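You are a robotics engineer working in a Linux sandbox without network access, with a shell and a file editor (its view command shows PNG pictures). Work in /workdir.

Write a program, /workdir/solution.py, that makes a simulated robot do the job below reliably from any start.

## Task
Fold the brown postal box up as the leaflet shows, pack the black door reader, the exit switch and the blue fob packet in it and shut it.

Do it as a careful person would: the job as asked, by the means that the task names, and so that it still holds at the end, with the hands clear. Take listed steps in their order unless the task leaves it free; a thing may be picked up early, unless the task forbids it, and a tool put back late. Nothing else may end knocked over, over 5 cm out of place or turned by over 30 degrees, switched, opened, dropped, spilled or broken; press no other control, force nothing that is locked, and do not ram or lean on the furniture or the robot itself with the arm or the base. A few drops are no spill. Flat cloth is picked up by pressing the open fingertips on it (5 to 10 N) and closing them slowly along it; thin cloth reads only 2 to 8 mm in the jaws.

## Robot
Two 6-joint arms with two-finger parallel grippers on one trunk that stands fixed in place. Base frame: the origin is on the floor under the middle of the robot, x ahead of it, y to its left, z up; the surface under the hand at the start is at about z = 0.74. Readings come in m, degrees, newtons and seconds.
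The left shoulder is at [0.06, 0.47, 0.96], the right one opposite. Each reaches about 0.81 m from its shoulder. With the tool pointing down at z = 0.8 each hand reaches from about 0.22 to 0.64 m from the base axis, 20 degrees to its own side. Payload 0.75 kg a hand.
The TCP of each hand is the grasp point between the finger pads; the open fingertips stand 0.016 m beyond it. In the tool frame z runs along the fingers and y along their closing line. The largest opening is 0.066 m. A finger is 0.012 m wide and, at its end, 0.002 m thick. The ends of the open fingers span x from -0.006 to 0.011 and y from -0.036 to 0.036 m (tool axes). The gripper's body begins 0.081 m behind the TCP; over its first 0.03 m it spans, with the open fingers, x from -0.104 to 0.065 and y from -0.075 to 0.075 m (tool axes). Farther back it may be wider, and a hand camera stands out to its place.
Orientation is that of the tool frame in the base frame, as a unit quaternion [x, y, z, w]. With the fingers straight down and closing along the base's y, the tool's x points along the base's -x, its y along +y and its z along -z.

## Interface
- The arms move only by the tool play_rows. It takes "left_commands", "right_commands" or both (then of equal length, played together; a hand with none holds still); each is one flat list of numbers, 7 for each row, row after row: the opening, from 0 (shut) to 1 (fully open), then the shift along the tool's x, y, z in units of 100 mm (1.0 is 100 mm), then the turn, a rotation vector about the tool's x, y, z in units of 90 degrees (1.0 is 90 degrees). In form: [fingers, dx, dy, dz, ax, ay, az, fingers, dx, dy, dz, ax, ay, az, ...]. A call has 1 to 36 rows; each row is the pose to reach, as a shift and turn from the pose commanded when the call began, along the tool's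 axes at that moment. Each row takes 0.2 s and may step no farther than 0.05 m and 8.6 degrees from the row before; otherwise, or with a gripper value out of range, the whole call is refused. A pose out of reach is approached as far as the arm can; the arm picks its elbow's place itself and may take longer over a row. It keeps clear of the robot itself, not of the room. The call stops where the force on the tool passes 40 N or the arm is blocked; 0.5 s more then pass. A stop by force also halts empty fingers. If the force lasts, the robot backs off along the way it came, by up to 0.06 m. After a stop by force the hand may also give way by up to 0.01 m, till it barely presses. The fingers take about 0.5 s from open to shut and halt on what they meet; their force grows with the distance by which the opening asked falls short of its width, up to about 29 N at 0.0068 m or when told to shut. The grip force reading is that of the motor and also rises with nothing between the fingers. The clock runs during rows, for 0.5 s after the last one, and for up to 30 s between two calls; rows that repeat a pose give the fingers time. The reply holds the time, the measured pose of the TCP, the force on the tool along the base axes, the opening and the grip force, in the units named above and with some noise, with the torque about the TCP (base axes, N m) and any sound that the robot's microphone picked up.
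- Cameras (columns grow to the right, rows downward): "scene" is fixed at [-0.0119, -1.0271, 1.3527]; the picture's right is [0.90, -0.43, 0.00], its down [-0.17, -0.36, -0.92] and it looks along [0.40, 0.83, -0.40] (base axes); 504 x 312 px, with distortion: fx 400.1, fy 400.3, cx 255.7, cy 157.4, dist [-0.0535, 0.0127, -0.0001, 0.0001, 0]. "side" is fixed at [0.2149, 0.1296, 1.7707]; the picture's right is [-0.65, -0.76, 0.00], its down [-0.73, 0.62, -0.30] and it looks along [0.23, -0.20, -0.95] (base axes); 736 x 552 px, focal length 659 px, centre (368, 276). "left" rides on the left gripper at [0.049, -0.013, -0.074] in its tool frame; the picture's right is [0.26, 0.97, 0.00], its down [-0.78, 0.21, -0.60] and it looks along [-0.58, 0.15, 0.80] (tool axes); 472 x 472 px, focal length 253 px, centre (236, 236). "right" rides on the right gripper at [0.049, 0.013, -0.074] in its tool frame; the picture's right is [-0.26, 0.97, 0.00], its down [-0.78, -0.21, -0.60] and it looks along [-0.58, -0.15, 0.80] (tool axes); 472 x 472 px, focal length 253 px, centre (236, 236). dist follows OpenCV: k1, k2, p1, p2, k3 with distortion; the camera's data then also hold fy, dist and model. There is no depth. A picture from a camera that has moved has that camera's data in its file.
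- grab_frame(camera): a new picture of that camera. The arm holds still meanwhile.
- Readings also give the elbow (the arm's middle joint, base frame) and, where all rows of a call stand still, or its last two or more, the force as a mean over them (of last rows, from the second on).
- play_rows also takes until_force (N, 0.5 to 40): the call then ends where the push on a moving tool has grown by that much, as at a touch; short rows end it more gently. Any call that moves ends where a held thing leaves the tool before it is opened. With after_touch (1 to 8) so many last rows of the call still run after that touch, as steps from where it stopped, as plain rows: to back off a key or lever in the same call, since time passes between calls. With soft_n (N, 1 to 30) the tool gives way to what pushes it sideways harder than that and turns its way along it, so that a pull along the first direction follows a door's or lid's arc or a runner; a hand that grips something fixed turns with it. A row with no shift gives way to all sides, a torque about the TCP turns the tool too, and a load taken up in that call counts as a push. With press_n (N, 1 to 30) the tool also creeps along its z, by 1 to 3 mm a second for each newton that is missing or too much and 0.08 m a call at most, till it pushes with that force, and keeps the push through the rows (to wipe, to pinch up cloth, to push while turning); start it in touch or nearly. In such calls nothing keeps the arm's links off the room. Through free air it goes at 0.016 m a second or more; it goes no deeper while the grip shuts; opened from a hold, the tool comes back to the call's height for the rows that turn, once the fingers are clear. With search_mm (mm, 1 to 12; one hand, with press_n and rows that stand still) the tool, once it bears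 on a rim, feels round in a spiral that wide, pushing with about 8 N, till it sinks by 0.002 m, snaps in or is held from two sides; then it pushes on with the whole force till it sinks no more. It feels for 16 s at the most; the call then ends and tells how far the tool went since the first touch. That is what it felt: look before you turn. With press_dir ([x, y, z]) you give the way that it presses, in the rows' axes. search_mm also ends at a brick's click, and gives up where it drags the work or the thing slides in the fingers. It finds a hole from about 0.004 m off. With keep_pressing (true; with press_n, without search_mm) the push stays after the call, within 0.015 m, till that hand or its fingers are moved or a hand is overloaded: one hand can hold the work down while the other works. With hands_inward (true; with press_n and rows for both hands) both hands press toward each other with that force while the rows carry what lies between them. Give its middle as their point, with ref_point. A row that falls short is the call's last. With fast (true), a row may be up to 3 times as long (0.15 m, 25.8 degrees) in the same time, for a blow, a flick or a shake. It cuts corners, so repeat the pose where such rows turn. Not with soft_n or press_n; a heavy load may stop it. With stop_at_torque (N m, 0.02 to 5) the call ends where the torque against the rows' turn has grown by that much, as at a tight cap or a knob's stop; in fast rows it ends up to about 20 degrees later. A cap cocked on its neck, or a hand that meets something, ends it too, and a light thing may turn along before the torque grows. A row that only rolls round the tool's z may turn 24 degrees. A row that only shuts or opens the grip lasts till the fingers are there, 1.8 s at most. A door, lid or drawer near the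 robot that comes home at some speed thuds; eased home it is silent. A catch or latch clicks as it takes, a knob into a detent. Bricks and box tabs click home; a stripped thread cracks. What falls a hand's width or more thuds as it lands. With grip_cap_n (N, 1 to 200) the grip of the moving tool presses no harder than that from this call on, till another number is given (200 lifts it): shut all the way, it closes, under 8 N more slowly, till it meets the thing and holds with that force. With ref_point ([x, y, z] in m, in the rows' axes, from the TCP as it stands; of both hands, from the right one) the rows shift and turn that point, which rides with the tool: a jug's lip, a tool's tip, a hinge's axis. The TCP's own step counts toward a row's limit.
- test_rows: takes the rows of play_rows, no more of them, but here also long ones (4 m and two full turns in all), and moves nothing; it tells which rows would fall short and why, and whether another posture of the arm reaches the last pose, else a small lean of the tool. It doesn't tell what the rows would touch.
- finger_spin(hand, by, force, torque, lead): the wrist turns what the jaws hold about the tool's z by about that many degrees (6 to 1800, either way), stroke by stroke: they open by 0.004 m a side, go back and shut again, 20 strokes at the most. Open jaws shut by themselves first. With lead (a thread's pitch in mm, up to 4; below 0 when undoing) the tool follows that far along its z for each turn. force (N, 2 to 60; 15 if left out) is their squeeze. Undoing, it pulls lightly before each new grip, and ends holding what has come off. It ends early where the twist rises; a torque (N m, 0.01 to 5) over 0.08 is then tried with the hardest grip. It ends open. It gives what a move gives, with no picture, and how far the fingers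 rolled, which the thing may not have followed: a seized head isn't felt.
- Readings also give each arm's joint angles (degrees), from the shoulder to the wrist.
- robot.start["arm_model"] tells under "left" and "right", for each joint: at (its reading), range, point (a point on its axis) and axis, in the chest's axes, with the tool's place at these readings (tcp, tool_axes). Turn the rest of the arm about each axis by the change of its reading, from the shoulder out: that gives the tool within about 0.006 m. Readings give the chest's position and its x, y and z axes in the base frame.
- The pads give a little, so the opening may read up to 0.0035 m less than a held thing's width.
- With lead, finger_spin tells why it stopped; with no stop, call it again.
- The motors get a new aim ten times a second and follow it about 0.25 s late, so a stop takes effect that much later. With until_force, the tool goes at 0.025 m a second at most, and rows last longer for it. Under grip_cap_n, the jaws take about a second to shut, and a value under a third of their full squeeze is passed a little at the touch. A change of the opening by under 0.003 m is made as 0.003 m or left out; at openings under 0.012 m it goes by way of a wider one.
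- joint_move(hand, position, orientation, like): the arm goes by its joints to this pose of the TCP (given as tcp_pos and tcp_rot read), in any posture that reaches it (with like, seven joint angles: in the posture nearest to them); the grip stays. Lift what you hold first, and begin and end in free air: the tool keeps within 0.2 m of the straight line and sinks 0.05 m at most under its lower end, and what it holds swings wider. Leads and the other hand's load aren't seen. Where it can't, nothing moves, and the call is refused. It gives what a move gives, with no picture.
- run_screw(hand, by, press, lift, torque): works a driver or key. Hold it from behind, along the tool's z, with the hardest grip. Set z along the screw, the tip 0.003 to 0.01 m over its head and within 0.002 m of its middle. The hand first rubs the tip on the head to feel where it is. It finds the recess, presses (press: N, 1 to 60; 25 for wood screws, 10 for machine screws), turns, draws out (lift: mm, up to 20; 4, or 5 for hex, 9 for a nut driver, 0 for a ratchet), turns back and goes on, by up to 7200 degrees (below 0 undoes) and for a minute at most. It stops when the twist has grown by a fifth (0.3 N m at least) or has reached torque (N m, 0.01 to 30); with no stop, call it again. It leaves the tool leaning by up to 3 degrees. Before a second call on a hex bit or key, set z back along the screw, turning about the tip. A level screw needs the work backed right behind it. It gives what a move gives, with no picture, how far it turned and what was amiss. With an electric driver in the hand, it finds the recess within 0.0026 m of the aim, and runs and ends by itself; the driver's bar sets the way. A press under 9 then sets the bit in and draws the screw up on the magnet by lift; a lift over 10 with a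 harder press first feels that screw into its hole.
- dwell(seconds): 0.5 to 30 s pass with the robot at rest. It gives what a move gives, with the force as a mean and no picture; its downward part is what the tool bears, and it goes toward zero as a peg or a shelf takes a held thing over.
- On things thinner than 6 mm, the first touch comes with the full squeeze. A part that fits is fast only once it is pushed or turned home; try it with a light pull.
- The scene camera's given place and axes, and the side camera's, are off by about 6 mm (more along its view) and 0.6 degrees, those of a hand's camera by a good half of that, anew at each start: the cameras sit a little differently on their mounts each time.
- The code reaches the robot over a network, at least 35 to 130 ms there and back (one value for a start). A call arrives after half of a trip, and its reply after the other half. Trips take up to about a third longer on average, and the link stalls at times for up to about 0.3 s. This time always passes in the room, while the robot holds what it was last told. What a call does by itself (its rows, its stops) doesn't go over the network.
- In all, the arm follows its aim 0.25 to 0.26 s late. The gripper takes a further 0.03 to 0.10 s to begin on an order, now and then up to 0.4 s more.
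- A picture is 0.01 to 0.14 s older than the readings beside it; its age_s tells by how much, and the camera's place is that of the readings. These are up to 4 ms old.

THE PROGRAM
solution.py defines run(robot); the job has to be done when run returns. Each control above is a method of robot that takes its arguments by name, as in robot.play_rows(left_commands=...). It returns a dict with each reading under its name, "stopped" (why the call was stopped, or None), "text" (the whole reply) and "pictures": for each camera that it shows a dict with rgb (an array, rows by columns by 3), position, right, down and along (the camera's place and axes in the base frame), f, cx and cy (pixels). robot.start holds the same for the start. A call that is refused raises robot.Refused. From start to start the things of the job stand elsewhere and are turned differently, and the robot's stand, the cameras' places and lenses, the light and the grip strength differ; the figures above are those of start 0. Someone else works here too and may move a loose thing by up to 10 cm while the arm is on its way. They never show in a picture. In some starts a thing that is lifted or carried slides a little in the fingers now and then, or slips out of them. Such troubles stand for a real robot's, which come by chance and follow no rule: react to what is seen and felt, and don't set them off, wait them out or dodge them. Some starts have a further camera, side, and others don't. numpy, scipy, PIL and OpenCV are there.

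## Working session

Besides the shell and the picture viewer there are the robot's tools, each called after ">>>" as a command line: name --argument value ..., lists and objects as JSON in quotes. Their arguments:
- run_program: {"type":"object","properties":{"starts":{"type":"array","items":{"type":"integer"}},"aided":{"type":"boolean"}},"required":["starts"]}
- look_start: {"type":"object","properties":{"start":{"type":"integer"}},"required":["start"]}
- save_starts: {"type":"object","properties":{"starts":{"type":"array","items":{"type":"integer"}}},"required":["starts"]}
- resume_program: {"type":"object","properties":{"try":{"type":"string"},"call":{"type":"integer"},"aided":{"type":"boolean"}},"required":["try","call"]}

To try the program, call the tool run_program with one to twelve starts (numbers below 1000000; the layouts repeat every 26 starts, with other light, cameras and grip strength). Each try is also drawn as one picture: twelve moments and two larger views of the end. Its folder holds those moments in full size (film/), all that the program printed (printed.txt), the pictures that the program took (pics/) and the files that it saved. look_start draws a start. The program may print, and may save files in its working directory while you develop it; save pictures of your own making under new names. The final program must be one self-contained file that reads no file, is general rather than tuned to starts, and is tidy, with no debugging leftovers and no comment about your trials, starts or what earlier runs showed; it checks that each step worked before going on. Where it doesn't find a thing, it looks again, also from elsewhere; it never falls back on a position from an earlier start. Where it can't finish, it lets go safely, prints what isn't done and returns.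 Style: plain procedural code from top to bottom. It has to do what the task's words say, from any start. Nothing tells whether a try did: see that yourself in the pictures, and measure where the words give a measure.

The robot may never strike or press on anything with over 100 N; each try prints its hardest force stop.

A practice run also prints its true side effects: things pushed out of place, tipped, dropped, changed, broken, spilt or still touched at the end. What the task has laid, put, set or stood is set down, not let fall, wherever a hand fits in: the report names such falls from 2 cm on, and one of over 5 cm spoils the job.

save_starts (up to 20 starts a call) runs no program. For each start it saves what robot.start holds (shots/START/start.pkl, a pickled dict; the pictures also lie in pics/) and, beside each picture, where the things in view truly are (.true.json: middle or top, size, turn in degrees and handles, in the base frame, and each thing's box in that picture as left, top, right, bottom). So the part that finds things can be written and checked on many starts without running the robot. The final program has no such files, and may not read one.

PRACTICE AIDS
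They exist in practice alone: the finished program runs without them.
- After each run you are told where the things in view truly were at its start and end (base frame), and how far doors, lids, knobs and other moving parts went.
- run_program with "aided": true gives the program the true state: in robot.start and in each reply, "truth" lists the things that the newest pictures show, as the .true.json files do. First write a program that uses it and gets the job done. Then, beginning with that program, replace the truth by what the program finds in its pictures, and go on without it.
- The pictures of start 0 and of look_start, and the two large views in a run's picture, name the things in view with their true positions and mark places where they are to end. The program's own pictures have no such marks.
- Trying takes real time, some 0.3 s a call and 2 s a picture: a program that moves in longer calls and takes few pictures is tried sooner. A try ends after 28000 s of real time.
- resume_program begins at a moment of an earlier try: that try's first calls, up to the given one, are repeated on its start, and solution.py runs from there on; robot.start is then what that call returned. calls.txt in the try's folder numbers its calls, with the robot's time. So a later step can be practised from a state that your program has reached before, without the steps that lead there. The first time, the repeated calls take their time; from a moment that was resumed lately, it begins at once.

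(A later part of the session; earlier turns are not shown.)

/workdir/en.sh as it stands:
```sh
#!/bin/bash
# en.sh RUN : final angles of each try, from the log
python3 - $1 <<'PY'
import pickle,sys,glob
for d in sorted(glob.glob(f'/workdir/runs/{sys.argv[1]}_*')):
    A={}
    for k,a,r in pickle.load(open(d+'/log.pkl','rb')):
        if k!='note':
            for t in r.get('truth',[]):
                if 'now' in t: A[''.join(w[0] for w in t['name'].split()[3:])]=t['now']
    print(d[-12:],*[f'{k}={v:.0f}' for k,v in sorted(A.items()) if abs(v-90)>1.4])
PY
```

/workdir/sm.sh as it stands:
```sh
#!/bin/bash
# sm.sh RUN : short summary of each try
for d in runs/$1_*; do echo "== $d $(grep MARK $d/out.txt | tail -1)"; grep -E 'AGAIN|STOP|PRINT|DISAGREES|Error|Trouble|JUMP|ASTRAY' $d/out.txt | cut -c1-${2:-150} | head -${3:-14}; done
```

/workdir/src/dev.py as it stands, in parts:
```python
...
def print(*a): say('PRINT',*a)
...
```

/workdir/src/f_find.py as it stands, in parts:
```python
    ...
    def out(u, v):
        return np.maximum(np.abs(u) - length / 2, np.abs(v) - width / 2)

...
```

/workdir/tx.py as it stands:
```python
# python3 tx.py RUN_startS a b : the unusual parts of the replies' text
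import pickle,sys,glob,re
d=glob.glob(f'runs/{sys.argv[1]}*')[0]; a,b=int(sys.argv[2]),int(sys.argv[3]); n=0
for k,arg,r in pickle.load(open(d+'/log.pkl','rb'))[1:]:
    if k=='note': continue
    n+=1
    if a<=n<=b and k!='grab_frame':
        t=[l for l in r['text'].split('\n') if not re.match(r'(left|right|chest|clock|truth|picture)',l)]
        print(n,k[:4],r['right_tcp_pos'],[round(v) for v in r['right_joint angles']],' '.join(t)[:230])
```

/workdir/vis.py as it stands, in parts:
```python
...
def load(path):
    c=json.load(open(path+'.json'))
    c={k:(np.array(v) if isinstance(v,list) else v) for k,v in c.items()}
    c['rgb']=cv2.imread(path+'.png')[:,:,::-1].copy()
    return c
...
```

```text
truly, at the end (base frame, m): brown postal box middle [0.375, 0.059, 0.741], turned 178.0 degrees; black door reader middle [0.375, 0.015, 0.752], turned 180.0 degrees; brown postal box inside top [0.375, 0.057, 0.743], turned 178.0 degrees; exit switch middle [0.413, 0.078, 0.752], turned -91.0 degrees; blue fob packet middle [0.349, 0.077, 0.751], turned -93.0 degrees; order board middle [0.371, -0.334, 0.744], turned -82.0 degrees; brown postal box wall top middle [0.378, 0.137, 0.789], turned to 92.2 degrees (shut 90.0, open 0.0); brown postal box right front ear middle [0.316, 0.139, 0.765], turned to 89.6 degrees (shut 90.0, open 0.0); brown postal box front wall middle [0.378, 0.14, 0.766], turned to 89.4 degrees (shut 90.0, open 0.0); brown postal box lid flap middle [0.377, 0.129, 0.774], turned to 88.0 degrees (shut 90.0, open 0.0); brown postal box inner wall middle [0.378, 0.133, 0.766], turned to 86.9 degrees (shut 90.0, open 0.0); brown postal box left front ear middle [0.439, 0.135, 0.765], turned to 89.6 degrees (shut 90.0, open 0.0); brown postal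 box lid middle [0.375, 0.051, 0.791], turned to 91.3 degrees (shut 90.0, open 0.0); brown postal box right lid wing middle [0.288, 0.058, 0.773], turned to 90.2 degrees (shut 90.0, open 0.0); brown postal box right side middle [0.284, 0.061, 0.766], turned to 90.2 degrees (shut 90.0, open 0.0); brown postal box back wall middle [0.373, -0.024, 0.766], turned to 87.3 degrees (shut 90.0, open 0.0)
truly, parts that move: brown postal box right side turns from 90 (shut) to 0 (open) degrees: 0 at the start, 0 to 157.8 on the way, 90.2 at the end; brown postal box back wall turns from 90 (shut) to 0 (open) degrees: -0 at the start, -1.1 to 90.5 on the way, 87.3 at the end; brown postal box right back ear turns from 90 (shut) to 0 (open) degrees: 0 at the start, -69.1 to 154 on the way, 89.5 at the end; brown postal box lid flap turns from 90 (shut) to 0 (open) degrees: 0 at the start, 0 to 126.5 on the way, 88 at the end; brown postal box front wall turns from 90 (shut) to 0 (open) degrees: -0 at the start, -3.4 to 90.6 on the way, 89.4 at the end; brown postal box right front ear turns from 90 (shut) to 0 (open) degrees: -0 at the start, -69.1 to 154.3 on the way, 89.6 at the end; brown postal box wall top turns from 90 (shut) to 0 (open) degrees: -0 at the start, -5.1 to 96.7 on the way, 92.2 at the end; brown postal box left side turns from 90 (shut) to 0 (open) degrees: 0 at the start, 0 to 159 on the way, 91.5 at the end

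start 147: the program ran to its end; ended at 1208 s after 602 calls; force stops 0; side effects: none; picture: runs/065_start147/film.png
truly, at the start (base frame, m): brown postal box middle [0.4, 0.15, 0.741], turned -180.0 degrees; black door reader middle [0.483, -0.304, 0.757], turned -74.0 degrees; brown postal box inside top [0.4, 0.148, 0.743], turned -180.0 degrees; exit switch middle [0.401, -0.327, 0.757], turned -74.0 degrees; blue fob packet middle [0.321, -0.349, 0.756], turned -74.0 degrees; order board middle [0.396, -0.328, 0.744], turned -74.0 degrees; brown postal box back wall middle [0.4, 0.044, 0.741], turned to -0.0 degrees (shut 90.0, open 0.0); brown postal box right back ear middle [0.285, 0.044, 0.741], turned to 0.0 degrees (shut 90.0, open 0.0); brown postal box right side middle [0.284, 0.15, 0.741], turned to 0.0 degrees (shut 90.0, open 0.0); brown postal box lid middle [0.4, -0.057, 0.741], turned to 0.0 degrees (shut 90.0, open 0.0); brown postal box right lid wing middle [0.295, -0.06, 0.741], turned to 0.0 degrees (shut 90.0, open 0.0); brown postal box lid flap middle [0.4, -0.153, 0.741], turned to 0.0 degrees (shut 90.0, open 0.0); brown postal box left back ear middle [0.515, 0.044, 0.741], turned to 0.0 degrees (shut 90.0, open 0.0); brown postal box left side middle [0.516, 0.15, 0.741], turned to 0.0 degrees (shut 90.0, open 0.0); brown postal box front wall middle [0.4, 0.255, 0.741], turned to -0.0 degrees (shut 90.0, open 0.0); brown postal box right front ear middle [0.284, 0.257, 0.741], turned to -0.0 degrees (shut 90.0, open 0.0)
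truly, at the end (base frame, m): brown postal box middle [0.374, 0.052, 0.741], turned 180.0 degrees; black door reader middle [0.371, 0.008, 0.752], turned -178.0 degrees; exit switch middle [0.408, 0.073, 0.752], turned -90.0 degrees; blue fob packet middle [0.346, 0.067, 0.751], turned -91.0 degrees; order board middle [0.396, -0.328, 0.744], turned -74.0 degrees; brown postal box wall top middle [0.374, 0.131, 0.789], turned to 90.8 degrees (shut 90.0, open 0.0); brown postal box right front ear middle [0.312, 0.131, 0.765], turned to 89.6 degrees (shut 90.0, open 0.0); brown postal box front wall middle [0.374, 0.134, 0.766], turned to 89.4 degrees (shut 90.0, open 0.0); brown postal box lid flap middle [0.374, 0.123, 0.778], turned to 89.2 degrees (shut 90.0, open 0.0); brown postal box inner wall middle [0.374, 0.127, 0.766], turned to 88.3 degrees (shut 90.0, open 0.0); brown postal box left front ear middle [0.437, 0.13, 0.765], turned to 89.6 degrees (shut 90.0, open 0.0); brown postal box lid middle [0.374, 0.045, 0.794], turned to 89.7 degrees (shut 90.0, open 0.0); brown postal box right lid wing middle [0.287, 0.05, 0.775], turned to 90.5 degrees (shut 90.0, open 0.0); brown postal box right side middle [0.282, 0.053, 0.766], turned to 90.2 degrees (shut 90.0, open 0.0); brown postal box back wall middle [0.373, -0.03, 0.766], turned to 87.1 degrees (shut 90.0, open 0.0); brown postal box right back ear middle [0.309, -0.025, 0.765], turned to 89.6 degrees (shut 90.0, open 0.0)
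truly, parts that move: brown postal box back wall turns from 90 (shut) to 0 (open) degrees: -0 at the start, -0.6 to 90.5 on the way, 87.1 at the end; brown postal box right back ear turns from 90 (shut) to 0 (open) degrees: 0 at the start, -70.4 to 152.8 on the way, 89.6 at the end; brown postal box right side turns from 90 (shut) to 0 (open) degrees: 0 at the start, 0 to 158.2 on the way, 90.2 at the end; brown postal box lid turns from 90 (shut) to 0 (open) degrees: 0 at the start, -0.7 to 91.8 on the way, 89.7 at the end; brown postal box right lid wing turns from 90 (shut) to 0 (open) degrees: 0 at the start, 0 to 157.6 on the way, 90.5 at the end; brown postal box lid flap turns from 90 (shut) to 0 (open) degrees: 0 at the start, 0 to 135.6 on the way, 89.2 at the end; brown postal box left back ear turns from 90 (shut) to 0 (open) degrees: 0 at the start, -73.1 to 152.7 on the way, 89.4 at the end; brown postal box left side turns from 90 (shut) to 0 (open) degrees: 0 at the start, 0 to 159.1 on the way, 90.2 at the end

start 148: the program ran to its end; ended at 1043 s after 535 calls; force stops 0; side effects: none; picture: runs/065_start148/film.png
truly, at the start (base frame, m): brown postal box middle [0.4, 0.2, 0.741], turned -180.0 degrees; black door reader middle [0.469, -0.258, 0.757], turned -76.0 degrees; brown postal box inside top [0.4, 0.198, 0.743], turned -180.0 degrees; exit switch middle [0.386, -0.278, 0.757], turned -76.0 degrees; blue fob packet middle [0.305, -0.297, 0.756], turned -76.0 degrees; brown postal box right back ear middle [0.285, 0.094, 0.741], turned to 0.0 degrees (shut 90.0, open 0.0); brown postal box right lid wing middle [0.295, -0.01, 0.741], turned to 0.0 degrees (shut 90.0, open 0.0); brown postal box right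 side middle [0.284, 0.2, 0.741], turned to 0.0 degrees (shut 90.0, open 0.0); brown postal box lid flap middle [0.4, -0.103, 0.741], turned to 0.0 degrees (shut 90.0, open 0.0); brown postal box back wall middle [0.4, 0.094, 0.741], turned to -0.0 degrees (shut 90.0, open 0.0); brown postal box lid middle [0.4, -0.007, 0.741], turned to 0.0 degrees (shut 90.0, open 0.0); order board middle [0.381, -0.279, 0.744], turned -76.0 degrees; brown postal box right front ear middle [0.284, 0.307, 0.741], turned to -0.0 degrees (shut 90.0, open 0.0); brown postal box left back ear middle [0.515, 0.094, 0.741], turned to 0.0 degrees (shut 90.0, open 0.0); brown postal box left lid wing middle [0.505, -0.01, 0.741], turned to 0.0 degrees (shut 90.0, open 0.0); brown postal box front wall middle [0.4, 0.305, 0.741], turned to -0.0 degrees (shut 90.0, open 0.0)
truly, at the end (base frame, m): brown postal box middle [0.376, 0.053, 0.741], turned -180.0 degrees; black door reader middle [0.378, 0.009, 0.752], turned -179.0 degrees; brown postal box inside top [0.376, 0.051, 0.743], turned -180.0 degrees; exit switch middle [0.386, -0.278, 0.757], turned -76.0 degrees; blue fob packet middle [0.305, -0.297, 0.756], turned -76.0 degrees; brown postal box lid flap middle [0.378, -0.174, 0.89], turned to 73.1 degrees (shut 90.0, open 0.0); order board middle [0.381, -0.279, 0.744], turned -76.0 degrees; brown postal box right lid wing middle [0.29, -0.115, 0.838], turned to 90.1 degrees (shut 90.0, open 0.0); brown postal box lid middle [0.377, -0.124, 0.822], turned to 1.6 degrees (shut 90.0, open 0.0); brown postal box left lid wing middle [0.463, -0.114, 0.838], turned to 94.9 degrees (shut 90.0, open 0.0); brown postal box wall top middle [0.376, 0.131, 0.79], turned to 90.0 degrees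 (shut 90.0, open 0.0); brown postal box right front ear middle [0.313, 0.131, 0.766], turned to 89.6 degrees (shut 90.0, open 0.0); brown postal box front wall middle [0.376, 0.134, 0.766], turned to 89.4 degrees (shut 90.0, open 0.0); brown postal box inner wall middle [0.376, 0.127, 0.766], turned to 89.2 degrees (shut 90.0, open 0.0); brown postal box left front ear middle [0.438, 0.131, 0.766], turned to 89.6 degrees (shut 90.0, open 0.0); brown postal box back wall middle [0.377, -0.048, 0.757], turned to 39.2 degrees (shut 90.0, open 0.0)
truly, parts that move: brown postal box right back ear turns from 90 (shut) to 0 (open) degrees: 0 at the start, -72.5 to 152.7 on the way, 89.7 at the end; brown postal box right lid wing turns from 90 (shut) to 0 (open) degrees: 0 at the start, 0 to 161.1 on the way, 90.1 at the end; brown postal box right side turns from 90 (shut) to 0 (open) degrees: 0 at the start, 0 to 158.9 on the way, 89.9 at the end; brown postal box lid flap turns from 90 (shut) to 0 (open) degrees: 0 at the start, 0 to 124.9 on the way, 73.1 at the end; brown postal box back wall turns from 90 (shut) to 0 (open) degrees: -0 at the start, -0.8 to 90.3 on the way, 39.2 at the end; brown postal box lid turns from 90 (shut) to 0 (open) degrees: 0 at the start, -0.1 to 12.6 on the way, 1.6 at the end; brown postal box right front ear turns from 90 (shut) to 0 (open) degrees: -0 at the start, -72.5 to 152.2 on the way, 89.6 at the end; brown postal box left back ear turns from 90 (shut) to 0 (open) degrees: 0 at the start, -75 to 149.9 on the way, 88.2 at the end

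start 150: the program ran to its end; ended at 1125 s after 535 calls; force stops 0; side effects: none; picture: runs/065_start150/film.png
truly, at the start (base frame, m): brown postal box middle [0.45, 0.05, 0.741], turned -180.0 degrees; black door reader middle [0.511, -0.414, 0.757], turned -113.0 degrees; brown postal box inside top [0.45, 0.048, 0.743], turned -180.0 degrees; exit switch middle [0.433, -0.381, 0.757], turned -113.0 degrees; blue fob packet middle [0.356, -0.349, 0.756], turned -113.0 degrees; order board middle [0.428, -0.379, 0.744], turned -113.0 degrees; brown postal box lid flap middle [0.45, -0.253, 0.741], turned to 0.0 degrees (shut 90.0, open 0.0); brown postal box right side middle [0.334, 0.05, 0.741], turned to 0.0 degrees (shut 90.0, open 0.0); brown postal box right back ear middle [0.335, -0.056, 0.741], turned to 0.0 degrees (shut 90.0, open 0.0); brown postal box lid middle [0.45, -0.157, 0.741], turned to 0.0 degrees (shut 90.0, open 0.0); brown postal box right front ear middle [0.334, 0.157, 0.741], turned to -0.0 degrees (shut 90.0, open 0.0); brown postal box left lid wing middle [0.555, -0.16, 0.741], turned to 0.0 degrees (shut 90.0, open 0.0); brown postal box right lid wing middle [0.345, -0.16, 0.741], turned to 0.0 degrees (shut 90.0, open 0.0); brown postal box back wall middle [0.45, -0.056, 0.741], turned to -0.0 degrees (shut 90.0, open 0.0); brown postal box front wall middle [0.45, 0.155, 0.741], turned to -0.0 degrees (shut 90.0, open 0.0); brown postal box wall top middle [0.45, 0.183, 0.741], turned to -0.0 degrees (shut 90.0, open 0.0)
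truly, at the end (base frame, m): brown postal box middle [0.386, 0.061, 0.741], turned -179.0 degrees; black door reader middle [0.385, 0.016, 0.752], turned -179.0 degrees; brown postal box inside top [0.386, 0.059, 0.743], turned -179.0 degrees; exit switch middle [0.417, 0.084, 0.752], turned -90.0 degrees; blue fob packet middle [0.358, 0.076, 0.751], turned -89.0 degrees; order board middle [0.428, -0.379, 0.744], turned -113.0 degrees; brown postal box wall top middle [0.385, 0.14, 0.789], turned to 92.2 degrees (shut 90.0, open 0.0); brown postal box front wall middle [0.385, 0.143, 0.766], turned to 89.4 degrees (shut 90.0, open 0.0); brown postal box lid flap middle [0.385, 0.131, 0.771], turned to 87.3 degrees (shut 90.0, open 0.0); brown postal box inner wall middle [0.385, 0.136, 0.766], turned to 86.9 degrees (shut 90.0, open 0.0); brown postal box left front ear middle [0.447, 0.14, 0.765], turned to 89.6 degrees (shut 90.0, open 0.0); brown postal box lid middle [0.386, 0.054, 0.79], turned to 92.2 degrees (shut 90.0, open 0.0); brown postal box right lid wing middle [0.299, 0.056, 0.772], turned to 90.5 degrees (shut 90.0, open 0.0); brown postal box right side middle [0.294, 0.06, 0.766], turned to 90.0 degrees (shut 90.0, open 0.0); brown postal box back wall middle [0.386, -0.022, 0.766], turned to 87.3 degrees (shut 90.0, open 0.0); brown postal box right back ear middle [0.322, -0.018, 0.765], turned to 89.4 degrees (shut 90.0, open 0.0)
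truly, parts that move: brown postal box lid flap turns from 90 (shut) to 0 (open) degrees: 0 at the start, 0 to 127.7 on the way, 87.3 at the end; brown postal box right side turns from 90 (shut) to 0 (open) degrees: 0 at the start, 0 to 157.6 on the way, 90 at the end; brown postal box right back ear turns from 90 (shut) to 0 (open) degrees: 0 at the start, -68.3 to 154.2 on the way, 89.4 at the end; brown postal box lid turns from 90 (shut) to 0 (open) degrees: 0 at the start, -0.8 to 92.4 on the way, 92.2 at the end; brown postal box right front ear turns from 90 (shut) to 0 (open) degrees: -0 at the start, -68.4 to 152.8 on the way, 89.6 at the end; brown postal box left lid wing turns from 90 (shut) to 0 (open) degrees: 0 at the start, 0 to 156.8 on the way, 92.6 at the end; brown postal box right lid wing turns from 90 (shut) to 0 (open) degrees: 0 at the start, 0 to 160.5 on the way, 90.5 at the end; brown postal box back wall turns from 90 (shut) to 0 (open) degrees: -0 at the start, -0.3 to 90.5 on the way, 87.3 at the end

start 152: the program ran to its end; ended at 1072 s after 515 calls; force stops 0; side effects: none; picture: runs/065_start152/film.png
truly, at the start (base frame, m): brown postal box middle [0.45, 0.15, 0.741], turned -180.0 degrees; black door reader middle [0.512, -0.274, 0.757], turned -86.0 degrees; brown postal box inside top [0.45, 0.148, 0.743], turned -180.0 degrees; exit switch middle [0.427, -0.279, 0.757], turned -86.0 degrees; blue fob packet middle [0.344, -0.284, 0.756], turned -86.0 degrees; brown postal box right back ear middle [0.335, 0.044, 0.741], turned to 0.0 degrees (shut 90.0, open 0.0); brown postal box right side middle [0.334, 0.15, 0.741], turned to 0.0 degrees (shut 90.0, open 0.0); brown postal box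 back wall middle [0.45, 0.044, 0.741], turned to -0.0 degrees (shut 90.0, open 0.0); brown postal box right lid wing middle [0.345, -0.06, 0.741], turned to 0.0 degrees (shut 90.0, open 0.0); brown postal box right front ear middle [0.334, 0.257, 0.741], turned to -0.0 degrees (shut 90.0, open 0.0); brown postal box lid middle [0.45, -0.057, 0.741], turned to 0.0 degrees (shut 90.0, open 0.0); brown postal box front wall middle [0.45, 0.255, 0.741], turned to -0.0 degrees (shut 90.0, open 0.0); brown postal box wall top middle [0.45, 0.283, 0.741], turned to -0.0 degrees (shut 90.0, open 0.0); brown postal box left back ear middle [0.565, 0.044, 0.741], turned to 0.0 degrees (shut 90.0, open 0.0); brown postal box left side middle [0.566, 0.15, 0.741], turned to 0.0 degrees (shut 90.0, open 0.0); brown postal box inner wall middle [0.45, 0.31, 0.741], turned to 0.0 degrees (shut 90.0, open 0.0)
truly, at the end (base frame, m): brown postal box middle [0.37, 0.054, 0.741], turned 180.0 degrees; black door reader middle [0.374, 0.01, 0.752], turned 180.0 degrees; exit switch middle [0.405, 0.078, 0.752], turned -89.0 degrees; blue fob packet middle [0.341, 0.072, 0.751], turned -91.0 degrees; order board middle [0.422, -0.279, 0.744], turned -86.0 degrees; brown postal box wall top middle [0.37, 0.133, 0.789], turned to 91.9 degrees (shut 90.0, open 0.0); brown postal box front wall middle [0.371, 0.136, 0.766], turned to 89.4 degrees (shut 90.0, open 0.0); brown postal box lid flap middle [0.37, 0.125, 0.772], turned to 87.6 degrees (shut 90.0, open 0.0); brown postal box inner wall middle [0.37, 0.129, 0.766], turned to 87.2 degrees (shut 90.0, open 0.0); brown postal box left front ear middle [0.433, 0.132, 0.766], turned to 89.6 degrees (shut 90.0, open 0.0); brown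 postal box lid middle [0.37, 0.047, 0.791], turned to 91.8 degrees (shut 90.0, open 0.0); brown postal box right lid wing middle [0.283, 0.051, 0.772], turned to 90.8 degrees (shut 90.0, open 0.0); brown postal box right side middle [0.278, 0.055, 0.766], turned to 90.0 degrees (shut 90.0, open 0.0); brown postal box back wall middle [0.369, -0.028, 0.766], turned to 87.3 degrees (shut 90.0, open 0.0); brown postal box right back ear middle [0.305, -0.024, 0.765], turned to 89.4 degrees (shut 90.0, open 0.0); brown postal box left back ear middle [0.434, -0.025, 0.765], turned to 89.4 degrees (shut 90.0, open 0.0)
truly, parts that move: brown postal box right back ear turns from 90 (shut) to 0 (open) degrees: 0 at the start, -67.3 to 153 on the way, 89.4 at the end; brown postal box right side turns from 90 (shut) to 0 (open) degrees: 0 at the start, 0 to 157.3 on the way, 90 at the end; brown postal box back wall turns from 90 (shut) to 0 (open) degrees: -0 at the start, -0.9 to 90.5 on the way, 87.3 at the end; brown postal box right lid wing turns from 90 (shut) to 0 (open) degrees: 0 at the start, 0 to 160.7 on the way, 90.8 at the end; brown postal box right front ear turns from 90 (shut) to 0 (open) degrees: -0 at the start, -67.4 to 154.7 on the way, 89.6 at the end; brown postal box lid turns from 90 (shut) to 0 (open) degrees: 0 at the start, -0.8 to 91.8 on the way, 91.8 at the end; brown postal box front wall turns from 90 (shut) to 0 (open) degrees: -0 at the start, -0.6 to 90.5 on the way, 89.4 at the end; brown postal box wall top turns from 90 (shut) to 0 (open) degrees: -0 at the start, -0 to 97.3 on the way, 91.9 at the end

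start 153: the program ran to its end; ended at 1145 s after 541 calls; force stops 0; side effects: none; picture: runs/065_start153/film.png
truly, at the start (base frame, m): brown postal box middle [0.45, 0.05, 0.741], turned -180.0 degrees; black door reader middle [0.523, -0.376, 0.757], turned -78.0 degrees; brown postal box inside top [0.45, 0.048, 0.743], turned -180.0 degrees; exit switch middle [0.44, -0.394, 0.757], turned -78.0 degrees; blue fob packet middle [0.359, -0.411, 0.756], turned -78.0 degrees; brown postal box right back ear middle [0.335, -0.056, 0.741], turned to 0.0 degrees (shut 90.0, open 0.0); brown postal box right side middle [0.334, 0.05, 0.741], turned to 0.0 degrees (shut 90.0, open 0.0); order board middle [0.435, -0.395, 0.744], turned -78.0 degrees; brown postal box right lid wing middle [0.345, -0.16, 0.741], turned to 0.0 degrees (shut 90.0, open 0.0); brown postal box lid flap middle [0.45, -0.253, 0.741], turned to 0.0 degrees (shut 90.0, open 0.0); brown postal box back wall middle [0.45, -0.056, 0.741], turned to -0.0 degrees (shut 90.0, open 0.0); brown postal box right front ear middle [0.334, 0.157, 0.741], turned to -0.0 degrees (shut 90.0, open 0.0); brown postal box lid middle [0.45, -0.157, 0.741], turned to 0.0 degrees (shut 90.0, open 0.0); brown postal box front wall middle [0.45, 0.155, 0.741], turned to -0.0 degrees (shut 90.0, open 0.0); brown postal box wall top middle [0.45, 0.183, 0.741], turned to -0.0 degrees (shut 90.0, open 0.0); brown postal box inner wall middle [0.45, 0.21, 0.741], turned to 0.0 degrees (shut 90.0, open 0.0)
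truly, at the end (base frame, m): brown postal box middle [0.375, 0.066, 0.741], turned 179.0 degrees; black door reader middle [0.378, 0.021, 0.752], turned 179.0 degrees; brown postal box inside top [0.375, 0.065, 0.743], turned 179.0 degrees; exit switch middle [0.407, 0.087, 0.752], turned -91.0 degrees; blue fob packet middle [0.346, 0.087, 0.751], turned -92.0 degrees; order board middle [0.435, -0.395, 0.744], turned -78.0 degrees; brown postal box wall top middle [0.377, 0.145, 0.789], turned to 90.9 degrees (shut 90.0, open 0.0); brown postal box right front ear middle [0.314, 0.146, 0.766], turned to 89.6 degrees (shut 90.0, open 0.0); brown postal box front wall middle [0.377, 0.148, 0.766], turned to 89.4 degrees (shut 90.0, open 0.0); brown postal box lid flap middle [0.376, 0.137, 0.774], turned to 88.0 degrees (shut 90.0, open 0.0); brown postal box inner wall middle [0.377, 0.141, 0.766], turned to 88.3 degrees (shut 90.0, open 0.0); brown postal box left front ear middle [0.439, 0.144, 0.766], turned to 89.6 degrees (shut 90.0, open 0.0); brown postal box lid middle [0.375, 0.059, 0.791], turned to 91.3 degrees (shut 90.0, open 0.0); brown postal box right lid wing middle [0.288, 0.064, 0.773], turned to 90.4 degrees (shut 90.0, open 0.0); brown postal box right side middle [0.284, 0.068, 0.766], turned to 89.9 degrees (shut 90.0, open 0.0); brown postal box back wall middle [0.374, -0.016, 0.766], turned to 87.3 degrees (shut 90.0, open 0.0)
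truly, parts that move: brown postal box right back ear turns from 90 (shut) to 0 (open) degrees: 0 at the start, -70.6 to 153.9 on the way, 90 at the end; brown postal box right side turns from 90 (shut) to 0 (open) degrees: 0 at the start, 0 to 158.3 on the way, 89.9 at the end; brown postal box right lid wing turns from 90 (shut) to 0 (open) degrees: 0 at the start, 0 to 161.3 on the way, 90.4 at the end; brown postal box lid flap turns from 90 (shut) to 0 (open) degrees: 0 at the start, 0 to 126.9 on the way, 88 at the end; brown postal box back wall turns from 90 (shut) to 0 (open) degrees: -0 at the start, -0.2 to 90.5 on the way, 87.3 at the end; brown postal box right front ear turns from 90 (shut) to 0 (open) degrees: -0 at the start, -70.6 to 151.7 on the way, 89.6 at the end; brown postal box lid turns from 90 (shut) to 0 (open) degrees: 0 at the start, -0.8 to 91.4 on the way, 91.3 at the end; brown postal box front wall turns from 90 (shut) to 0 (open) degrees: -0 at the start, -0.1 to 90.6 on the way, 89.4 at the end

start 155: the program ran to its end; ended at 1043 s after 518 calls; force stops 0; side effects: none; picture: runs/065_start155/film.png
truly, at the start (base frame, m): brown postal box middle [0.4, 0.1, 0.741], turned -180.0 degrees; black door reader middle [0.508, -0.394, 0.757], turned -99.0 degrees; brown postal box inside top [0.4, 0.098, 0.743], turned -180.0 degrees; exit switch middle [0.424, -0.381, 0.757], turned -99.0 degrees; blue fob packet middle [0.342, -0.368, 0.756], turned -99.0 degrees; order board middle [0.419, -0.38, 0.744], turned -99.0 degrees; brown postal box right back ear middle [0.285, -0.006, 0.741], turned to 0.0 degrees (shut 90.0, open 0.0); brown postal box right side middle [0.284, 0.1, 0.741], turned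 to 0.0 degrees (shut 90.0, open 0.0); brown postal box back wall middle [0.4, -0.006, 0.741], turned to -0.0 degrees (shut 90.0, open 0.0); brown postal box right lid wing middle [0.295, -0.11, 0.741], turned to 0.0 degrees (shut 90.0, open 0.0); brown postal box right front ear middle [0.284, 0.207, 0.741], turned to -0.0 degrees (shut 90.0, open 0.0); brown postal box lid flap middle [0.4, -0.203, 0.741], turned to 0.0 degrees (shut 90.0, open 0.0); brown postal box lid middle [0.4, -0.107, 0.741], turned to 0.0 degrees (shut 90.0, open 0.0); brown postal box front wall middle [0.4, 0.205, 0.741], turned to -0.0 degrees (shut 90.0, open 0.0); brown postal box wall top middle [0.4, 0.233, 0.741], turned to -0.0 degrees (shut 90.0, open 0.0); brown postal box left back ear middle [0.515, -0.006, 0.741], turned to 0.0 degrees (shut 90.0, open 0.0)
truly, at the end (base frame, m): brown postal box middle [0.373, 0.06, 0.741], turned 179.0 degrees; black door reader middle [0.371, 0.014, 0.752], turned -180.0 degrees; brown postal box inside top [0.373, 0.058, 0.743], turned 179.0 degrees; exit switch middle [0.409, 0.078, 0.752], turned -92.0 degrees; blue fob packet middle [0.346, 0.076, 0.751], turned -91.0 degrees; order board middle [0.419, -0.38, 0.744], turned -99.0 degrees; brown postal box wall top middle [0.374, 0.138, 0.789], turned to 91.6 degrees (shut 90.0, open 0.0); brown postal box right front ear middle [0.312, 0.139, 0.766], turned to 89.6 degrees (shut 90.0, open 0.0); brown postal box front wall middle [0.374, 0.141, 0.766], turned to 89.4 degrees (shut 90.0, open 0.0); brown postal box inner wall middle [0.374, 0.134, 0.766], turned to 87.6 degrees (shut 90.0, open 0.0); brown postal box lid flap middle [0.374, 0.13, 0.771], turned to 87.2 degrees (shut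 90.0, open 0.0); brown postal box left front ear middle [0.436, 0.137, 0.765], turned to 89.6 degrees (shut 90.0, open 0.0); brown postal box lid middle [0.373, 0.052, 0.79], turned to 92.4 degrees (shut 90.0, open 0.0); brown postal box right lid wing middle [0.286, 0.057, 0.771], turned to 90.4 degrees (shut 90.0, open 0.0); brown postal box right side middle [0.281, 0.061, 0.766], turned to 90.0 degrees (shut 90.0, open 0.0); brown postal box back wall middle [0.372, -0.023, 0.766], turned to 87.3 degrees (shut 90.0, open 0.0)
truly, parts that move: brown postal box right back ear turns from 90 (shut) to 0 (open) degrees: 0 at the start, -73.1 to 152.5 on the way, 89.9 at the end; brown postal box right side turns from 90 (shut) to 0 (open) degrees: 0 at the start, 0 to 159.1 on the way, 90 at the end; brown postal box back wall turns from 90 (shut) to 0 (open) degrees: -0 at the start, -0.1 to 90.5 on the way, 87.3 at the end; brown postal box right lid wing turns from 90 (shut) to 0 (open) degrees: 0 at the start, 0 to 160.1 on the way, 90.4 at the end; brown postal box right front ear turns from 90 (shut) to 0 (open) degrees: -0 at the start, -73.2 to 153.2 on the way, 89.6 at the end; brown postal box lid flap turns from 90 (shut) to 0 (open) degrees: 0 at the start, 0 to 126.4 on the way, 87.2 at the end; brown postal box lid turns from 90 (shut) to 0 (open) degrees: 0 at the start, -0.8 to 92.4 on the way, 92.4 at the end; brown postal box front wall turns from 90 (shut) to 0 (open) degrees: -0 at the start, -0.5 to 90.6 on the way, 89.4 at the end
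```

```bash
cd /workdir && ./sm.sh 065; ./en.sh 065
```

```text
== runs/065_start136 [504] MARK s10 t=1009
[207] JUMP box [394. 199. 763.] [371. 201. 742.] 172.0 0
== runs/065_start137 [235] MARK s3 t=521
[253] AGAIN roll the front wall over
[275] AGAIN roll the front wall over
[299] AGAIN roll the front wall over
[321] AGAIN roll the front wall over
    else: let_go(); raise Trouble(name)
<run_path>.Trouble: roll the front wall over
== runs/065_start139 [499] MARK s10 t=1036
== runs/065_start141 [732] MARK s10 t=1568
[137] PRINT the near side does not come up
[143] AGAIN raise the sides
[226] PRINT the near side does not come up
[232] AGAIN raise the sides
[646] JUMP exit switch [ 404. -348.  757.] [ 458. -351.  757.] -89.0 0
== runs/065_start142 [576] MARK s10 t=1207
[465] AGAIN pack the exit switch
== runs/065_start143 [495] MARK s10 t=1009
== runs/065_start147 [602] MARK s10 t=1208
[277] JUMP box [402. 187. 762.] [376. 187. 742.] 173.0 0
[400]    #swept 7.1 -242.2 13.4 | -56.3 -260.0 13.7 | F -2 -1 2 g 0.1 [14.9] 2 0 2  ASTRAY
[401]    #firm 155 7.2 -241.8 13.5 | -56.2 -259.5 13.9 | F -2 -1 1 g 0.1 [14.9] 2 0 2  ASTRAY
[403]    #firm 155 7.3 -241.6 13.0 | -56.2 -259.5 13.4 | F -3 -2 0 g 0.1 [14.9] 2 0 2  ASTRAY
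[405]    #firm 156 7.7 -241.2 13.0 | -55.8 -259.1 13.4 | F -3 -2 1 g 0.0 [14.9] 2 0 2  ASTRAY
[407]    #firm 156 8.1 -241.0 13.1 | -55.4 -258.9 13.5 | F -1 -1 2 g 0.1 [14.9] 2 0 2  ASTRAY
[408]    held 8.4 -240.9 13.2 | -55.1 -258.7 13.5 | F -3 0 1 g 0.1 [14.9] 2 0 2  ASTRAY
[428] AGAIN raise the lid's wings and flap
== runs/065_start148 [411] MARK s7 t=883
[442] AGAIN pack the exit switch
[470] AGAIN pack the exit switch
[499] AGAIN pack the exit switch
[529] AGAIN pack the exit switch
    else: let_go(); raise Trouble(name)
<run_path>.Trouble: pack the exit switch
== runs/065_start150 [535] MARK s10 t=1124
== runs/065_start152 [515] MARK s10 t=1072
== runs/065_start153 [541] MARK s10 t=1145
== runs/065_start155 [518] MARK s10 t=1043
065_start136 bw=87 iw=88 l=92 lf=88 llw=93
065_start137 bw=-0 fw=52 iw=70 l=-0 lf=0 llw=0 rlw=0 wt=34
065_start139 bw=87 iw=88 l=92 lf=88 llw=97
065_start141 bw=87 l=92 lf=88 llw=100
065_start142 bw=87 iw=94 llw=92 wt=86
065_start143 bw=87 iw=87 lf=88 llw=92 ls=92 wt=92
065_start147 bw=87 iw=88 llw=95
065_start148 bw=39 l=2 lbe=88 lf=73 llw=95
065_start150 bw=87 iw=87 l=92 lf=87 llw=93 wt=92
065_start152 bw=87 iw=87 l=92 lf=88 llw=93 wt=92
065_start153 bw=87 iw=88 lf=88 llw=96
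065_start155 bw=87 iw=88 l=92 lf=87 llw=94 wt=92
```

```bash
cd /workdir; awk -F'[][]' '($2>=231 && $2<=300)' runs/065_start137/out.txt | cut -c1-140; awk -F'[][]' '($2>=405 && $2<=470)' runs/065_start148/out.txt | cut -c1-130
```

```text
[231]    held 0.8 2.4 81.6 | 1.6 68.4 81.9 | F -2 3 0 g 0.5 [80.5] 3 2 1 ('gap', 3) 
[235] see l [400 205  -1] err [ 0.4  0.9 -0.1] fw=51(45) iw=21(31) q 179 0.96  
[235] MARK s3 t=521
[237]    roll -6.9 58.1 42.1 | -6.7 81.4 28.8 | F -2 4 9 g 3.7 [90.5, 27.5, 99.1, 88.5, 87.1, 90.1] 0 -1 1  
[238]    roll -5.6 46.7 24.5 | -5.0 82.3 19.4 | F -2 3 4 g 2.0 [89.7, 24.7, 111.3, 88.5, 87.1, 90.1] 0 -1 1  
[239]    roll -3.8 73.8 12.6 | -3.7 82.2 13.2 | F -1 0 2 g 32.4 [90.7, 55.9, 123.2, 88.8, 87.9, 90.0] 0 -1 1  
[240]    roll -3.4 73.6 12.2 | -3.3 81.8 12.2 | F -3 2 9 g 31.0 [90.5, 59.2, 120.2, 88.9, 88.0, 90.0] 0 -1 1  
[241]    roll -3.5 73.5 12.1 | -3.4 81.9 12.2 | F -4 2 9 g 14.0 [90.5, 59.6, 119.8, 88.9, 88.0, 90.0] 0 -1 1  
[242]    roll -4.2 73.1 4.6 | -4.1 82.0 4.6 | F 3 -2 14 g 12.1 [90.5, 60.4, 119.1, 89.0, 88.1, 90.0] 0 -1 1  
[243]    roll -4.5 73.5 2.5 | -4.4 82.1 2.5 | F 3 -3 15 g 12.2 [90.5, 60.6, 118.9, 89.0, 88.1, 90.0] 0 -1 1  
[244]    roll -4.5 73.5 2.4 | -4.4 82.1 2.4 | F 2 -2 21 g 11.8 [90.5, 60.6, 118.9, 89.0, 88.1, 90.0] 0 -1 1  
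[245]    roll -4.5 73.5 2.4 | -4.4 82.1 2.4 | F 2 -2 25 g 11.3 [90.5, 60.6, 118.9, 89.0, 88.1, 90.0] 0 -1 1  
[246]    roll -4.4 73.5 2.3 | -4.3 82.1 2.4 | F 2 -2 34 g 11.7 [90.5, 60.6, 118.9, 89.0, 88.1, 90.0] 0 -1 1  
[247]    roll -5.3 51.3 68.5 | -4.8 111.9 46.8 | F 3 -1 -1 g 0.1 [52.2, 34.1, 68.6, 89.0, 88.0, 89.6] 0 -1 1  
[253] see l [399 206  -1] err [-0.6  1.6  0.1] fw=52(52) wt=45(34) iw=60(69) q 281 1.00  
[253] AGAIN roll the front wall over
[259]    roll -7.1 61.9 38.7 | -7.0 84.4 26.0 | F 0 1 3 g 1.4 [88.4, 44.1, 92.7, 88.9, 88.0, 90.1] 2 1 1  
[260]    roll -6.4 47.5 20.6 | -6.0 85.7 15.5 | F -3 4 2 g 2.2 [84.8, 43.0, 94.2, 88.9, 88.4, 89.3] 2 1 1  
[261]    roll -4.0 75.9 10.4 | -4.0 84.4 11.1 | F 0 1 1 g 27.7 [90.6, 58.1, 121.2, 89.1, 89.1, 90.0] 3 2 1  
[262]    roll -3.6 75.7 10.2 | -3.6 83.9 10.2 | F -3 2 3 g 27.4 [90.5, 59.6, 119.8, 89.2, 89.2, 90.0] 3 2 1  
[263]    roll -3.6 75.6 10.1 | -3.5 84.1 10.2 | F -4 3 5 g 13.8 [90.5, 59.8, 119.6, 89.2, 89.2, 90.0] 3 2 1  
[264]    roll -4.3 75.7 4.2 | -4.3 84.5 4.3 | F 2 -1 15 g 12.1 [90.5, 60.4, 119.1, 89.2, 89.2, 90.0] 3 2 1  
[265]    roll -4.6 75.5 2.5 | -4.6 84.3 2.6 | F 2 -1 15 g 12.1 [90.5, 60.6, 118.9, 89.2, 89.2, 90.0] 3 2 1  
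[266]    roll -4.5 75.5 2.6 | -4.5 84.3 2.6 | F 2 1 23 g 11.9 [90.5, 60.6, 118.9, 89.2, 89.2, 90.0] 3 2 1  
[267]    roll -4.5 75.5 2.5 | -4.5 84.3 2.5 | F 0 0 26 g 12.5 [90.5, 60.6, 118.9, 89.2, 89.2, 90.0] 3 2 1  
[268]    roll -4.5 75.5 2.5 | -4.5 84.3 2.5 | F 2 1 34 g 12.0 [90.5, 60.6, 118.9, 89.2, 89.2, 90.0] 3 2 1  
[269]    roll -5.6 51.8 69.4 | -4.8 112.7 47.6 | F 2 -2 -1 g 0.0 [52.3, 34.2, 69.0, 89.2, 89.2, 88.7] 3 2 1  
[275] see l [400 208  -1] err [-0.3  1.6  0.1] fw=52(52) wt=45(34) iw=60(69) q 282 1.00  
[275] AGAIN roll the front wall over
[282]    roll -6.6 62.4 37.9 | -6.6 85.2 25.0 | F -1 3 5 g 1.5 [87.0, 44.4, 94.0, 89.2, 89.2, 90.1] 2 2 1  
[283]    roll -4.2 49.2 22.1 | -3.9 85.5 17.3 | F -3 5 4 g 5.0 [84.6, 42.0, 97.5, 89.3, 89.3, 89.2] 2 2 1  
[285]    roll -0.6 73.3 11.4 | -0.6 81.7 11.9 | F 2 -1 3 g 27.1 [90.6, 58.1, 121.2, 89.4, 89.4, 90.0] 3 -1 1  
[286]    roll -1.0 72.9 11.3 | -0.9 81.1 11.3 | F -2 1 6 g 25.7 [90.5, 59.6, 119.8, 89.5, 89.5, 90.0] 3 -1 1  
[287]    roll -0.9 72.7 11.3 | -0.8 81.2 11.3 | F -3 2 6 g 13.6 [90.5, 59.8, 119.6, 89.5, 89.5, 90.0] 3 -1 1  
[288]    roll -1.5 73.0 4.0 | -1.4 81.6 4.0 | F 3 -1 14 g 11.9 [90.5, 60.5, 119.0, 89.5, 89.5, 90.0] 3 -1 1  
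[289]    roll -2.0 72.9 2.5 | -1.9 81.5 2.5 | F 3 -2 16 g 12.4 [90.5, 60.6, 118.8, 89.5, 89.5, 90.0] 3 -1 1  
[290]    roll -2.0 72.8 2.5 | -1.9 81.4 2.4 | F 4 -1 21 g 11.6 [90.5, 60.6, 118.8, 89.5, 89.5, 90.0] 3 -1 1  
[291]    roll -1.9 72.8 2.4 | -1.8 81.4 2.4 | F 4 -1 28 g 11.9 [90.5, 60.6, 118.8, 89.5, 89.5, 90.0] 3 -1 1  
[292]    roll -1.9 72.8 2.5 | -1.8 81.4 2.4 | F 3 -1 32 g 11.9 [90.5, 60.6, 118.8, 89.5, 89.5, 90.0] 3 -1 1  
[293]    roll -5.7 51.3 68.8 | -4.9 112.1 46.4 | F 2 -1 -1 g 0.0 [52.2, 34.3, 69.3, 89.5, 89.5, 88.9] 3 -1 1  
[299] see l [403 208  -2] err [-0.3  1.5 -0.1] fw=52(52) wt=45(34) iw=60(69) q 279 1.00  
[299] AGAIN roll the front wall over
[406]    set down -7.5 -65.0 7.7 | -7.5 -21.5 7.8 | F 0 -3 10 g 10.0  -1 -1 1  
[411] good dr [379.  12. 743.] err [ 1.  1. -0.] -1 q 0.82
[411] packed door reader seen [  2. -44.  -0.] true [  1. -44.  12.] (-179.0, 0)
[411] MARK s7 t=883
[415] good es [ 387. -280.  748.] err [ 1. -4. -0.] -1 q 0.82
[418] good es [ 387. -279.  748.] err [ 1. -3. -0.] -1 q 0.84
[422] good es [ 397. -302.  748.] err [ 10. -25.  -0.] 20 q 0.73
[426] good es [ 388. -280.  748.] err [ 1. -4. -0.] -2 q 0.74
[429] good es [ 387. -279.  748.] err [ 0. -3. -0.] -1 q 0.85
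[431] good es [ 398. -302.  748.] err [ 11. -26.  -0.] 21 q 0.74
[435] good es [ 388. -280.  748.] err [ 1. -4. -0.] -4 q 0.73
[438] good es [ 387. -279.  748.] err [ 1. -3. -0.] -3 q 0.83
[441] good es [ 395. -302.  748.] err [  8. -26.  -0.] 15 q 0.74
[442] AGAIN pack the exit switch
[446] good es [ 387. -280.  748.] err [ 0. -4. -0.] -1 q 0.79
[449] good es [ 387. -279.  748.] err [ 0. -3. -0.] -2 q 0.86
[451] good es [ 397. -302.  748.] err [ 11. -26.  -0.] 20 q 0.74
[455] good es [ 388. -280.  748.] err [ 1. -3. -0.] -2 q 0.77
[458] good es [ 387. -279.  748.] err [ 0. -3. -0.] -2 q 0.83
[460] good es [ 397. -302.  748.] err [ 11. -26.  -0.] 19 q 0.75
[464] good es [ 388. -280.  748.] err [ 1. -4. -0.] -3 q 0.74
[467] good es [ 387. -279.  748.] err [ 0. -3. -0.] -2 q 0.86
[469] good es [ 397. -302.  748.] err [ 10. -26.  -0.] 18 q 0.72
[470] AGAIN pack the exit switch
```

```bash
cd /workdir && cat > st.py <<'EOF'
# python3 st.py RUNS : state before the roll and after its stages
import pickle,sys,glob,re
for run in sys.argv[1:]:
  for d in sorted(glob.glob(f'runs/{run}_*')):
    o=open(d+'/out.txt').read(); m=re.search(r'\[(\d+)\] MARK s3',o); m2=re.search(r'\[(\d+)\] MARK s2',o)
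    if not m: continue
    n=0; A={}; hist=[]
    for k,a,r in pickle.load(open(d+'/log.pkl','rb'))[1:]:
        if k=='note': continue
        n+=1
        for t in r.get('truth',[]):
            if 'now' in t: A[''.join(w[0] for w in t['name'].split()[3:])]=t['now']
        if k=='grab_frame' and int(m2[1])<n<=int(m[1]): hist.append('%d/%d/%d'%(A['fw'],A['wt'],A['iw']))
        if n==int(m[1]): break
    R=re.findall(r'roll (\S+) (\S+) (\S+) \| \S+ (\S+) .*\[(.*)\]',o)
    f=lambda r:'(%.0f,%.0f) %s/%s'%(float(r[1]),float(r[2]),*[x.strip()[:-2] for x in r[4].split(',')[1:3]])
    print(d[-3:],*hist,'sides %.1f %.1f'%(A['ls'],A['rs']),'|',*[f(r)+';' for r in R[:4]],'again' if 'AGAIN roll' in o else '')
EOF
python3 st.py 064 065; awk -F'[][]' '($2>=196 && $2<=231)' runs/065_start137/out.txt | cut -c1-120;  awk -F'[][]' '($2>=196 && $2<=215)' runs/065_start136/out.txt | cut -c1-120
```

```text
132 0/0/20 49/1/21 sides 87.7 89.7 | (59,42) 80/40; (48,22) 95/40; (62,15) 90/70; (74,16) 72/107; 
134 0/0/19 51/1/21 sides 86.2 86.9 | (58,43) 76/42; (47,23) 94/39; (63,14) 86/75; (75,14) 72/107; 
140 0/0/19 51/1/21 sides 88.4 89.4 | (60,38) 94/35; (48,20) 97/40; (74,12) 70/110; (75,11) 71/108; 
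144 0/-1/15 51/1/20 sides 91.9 87.8 | (60,38) 95/33; (47,22) 97/38; (61,13) 96/62; (70,15) 73/98; 
146 0/0/22 49/1/24 sides 91.9 88.4 | (57,44) 68/48; (46,24) 89/44; (62,14) 89/73; (72,15) 70/106; again
149 -1/-1/7 0/-1/7 0/0/23 47/1/25 sides 91.9 87.6 | (58,45) 65/49; (48,26) 79/52; (63,17) 94/64; (67,18) 81/85; 
151 0/0/22 49/1/24 sides 87.3 87.3 | (57,43) 67/51; (47,25) 86/47; (62,16) 90/70; (72,16) 69/108; 
154 0/0/21 48/1/22 sides 88.5 91.0 | (58,42) 77/42; (46,23) 93/39; (64,14) 85/78; (74,15) 72/107; 
136 0/0/16 50/2/21 sides 86.3 88.2 | (60,41) 83/40; (47,22) 96/39; (75,12) 69/110; (74,12) 72/108; 
137 -1/-1/8 0/-1/8 0/0/30 44/1/30 sides 88.5 87.1 | (58,42) 27/99; (47,24) 24/111; (74,13) 55/123; (74,12) 59/120; again
139 0/0/17 50/2/19 sides 90.7 89.3 | (60,40) 92/29; (47,23) 97/35; (62,15) 94/64; (71,16) 70/102; 
141 0/1/18 49/2/20 sides 87.0 89.0 | (60,42) 84/37; (48,23) 97/37; (65,16) 78/87; (75,16) 72/108; 
142 0/0/19 50/1/20 sides 87.1 87.0 | (59,42) 77/41; (48,24) 92/41; (65,15) 79/85; (75,15) 72/108; 
143 -1/-1/15 49/1/20 sides 91.9 86.1 | (60,44) 78/38; (48,25) 95/36; (62,16) 96/61; (63,16) 95/64; 
147 0/0/0 0/0/0 0/-1/16 49/1/20 sides 88.7 88.8 | (59,39) 92/33; (46,22) 96/38; (62,14) 87/75; (74,14) 73/107; 
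148 0/1/17 47/3/20 sides 86.5 88.4 | (58,43) 80/38; (47,25) 95/37; (62,16) 93/66; (73,18) 69/108; 
150 0/-1/14 51/1/20 sides 88.3 89.2 | (59,42) 86/33; (49,24) 96/38; (62,16) 89/70; (75,16) 72/107; 
152 0/0/20 51/1/21 sides 87.9 89.5 | (63,34) 97/48; (47,22) 96/40; (60,13) 92/68; (73,14) 73/107; 
153 0/0/20 46/1/22 sides 87.1 89.0 | (58,42) 76/43; (47,23) 93/41; (61,13) 91/69; (74,14) 72/107; 
155 0/0/19 48/1/21 sides 87.3 87.9 | (58,40) 89/34; (46,21) 96/39; (60,12) 93/66; (72,13) 69/108; 
[204] see l [394 209  -1] err [-1.2  0.6  0.1] iw=0(9) q 261 1.00  
[208]    #press 0.6 121.8 2.9 | 0.8 187.2 -0.5 | F -5 0 27 g 0.0 [8.9] 1 -1 2  
[209]    #squeeze 0.7 133.7 2.1 | 0.6 187.1 -0.5 | F -6 5 31 g 7.6 [8.9] 2 5 2  
[210]    #lifted 13 0.7 133.7 2.3 | 0.5 187.0 -0.3 | F -6 3 23 g 7.9 [9.0] 2 5 2  
[211]    #lifted 17 0.9 133.5 2.4 | 0.8 186.2 4.7 | F -4 6 27 g 8.2 [14.2] 2 5 2  
[212]    #lifted 19 1.2 133.4 3.1 | 1.1 184.5 13.5 | F -3 8 24 g 8.2 [21.6] 2 5 2  
[213]    #lifted 23 2.1 132.6 4.2 | 2.1 169.1 35.7 | F -3 15 29 g 7.7 [55.2] 2 5 2  
[220] see l [397 202  -1] err [-0.8  0.7  0.2] iw=21(30) ffe=91(83) q 253 0.95  
[227]    #swept 0.8 4.0 81.3 | 1.3 70.0 81.7 | F -2 3 1 g 0.6 [78.8] 2 2 1 ('gap', 4) 
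[231]    held 0.8 2.4 81.6 | 1.6 68.4 81.9 | F -2 3 0 g 0.5 [80.5] 3 2 1 ('gap', 3) 
[196]    #press -0.5 123.7 3.0 | -0.7 189.1 -0.4 | F -1 0 23 g 0.1 [0.1] -1 0 2  
[197]    #squeeze 0.0 135.0 2.3 | -0.4 186.6 -0.2 | F -4 4 26 g 8.8 [0.0] 0 4 2  
[198]    #lifted 16 0.0 135.0 2.4 | -0.4 186.6 -0.3 | F -1 2 26 g 8.9 [-0.0] 0 4 2  
[199]    #lifted 19 0.2 135.3 2.3 | -0.3 186.7 4.7 | F -4 5 26 g 8.2 [3.0] 0 4 2  
[200]    #lifted 22 0.3 135.1 2.7 | -0.1 185.0 13.2 | F -5 8 26 g 8.7 [8.0] 0 4 2  
[201]    #lifted 24 1.6 131.2 3.7 | 1.3 167.2 36.5 | F -2 13 28 g 9.0 [40.0] -1 0 1  
[207] JUMP box [394. 199. 763.] [371. 201. 742.] 172.0 0
[209] see l [372 203  -8] err [-0.   0.4  0.1] iw=20(16) q 249 1.00  
```

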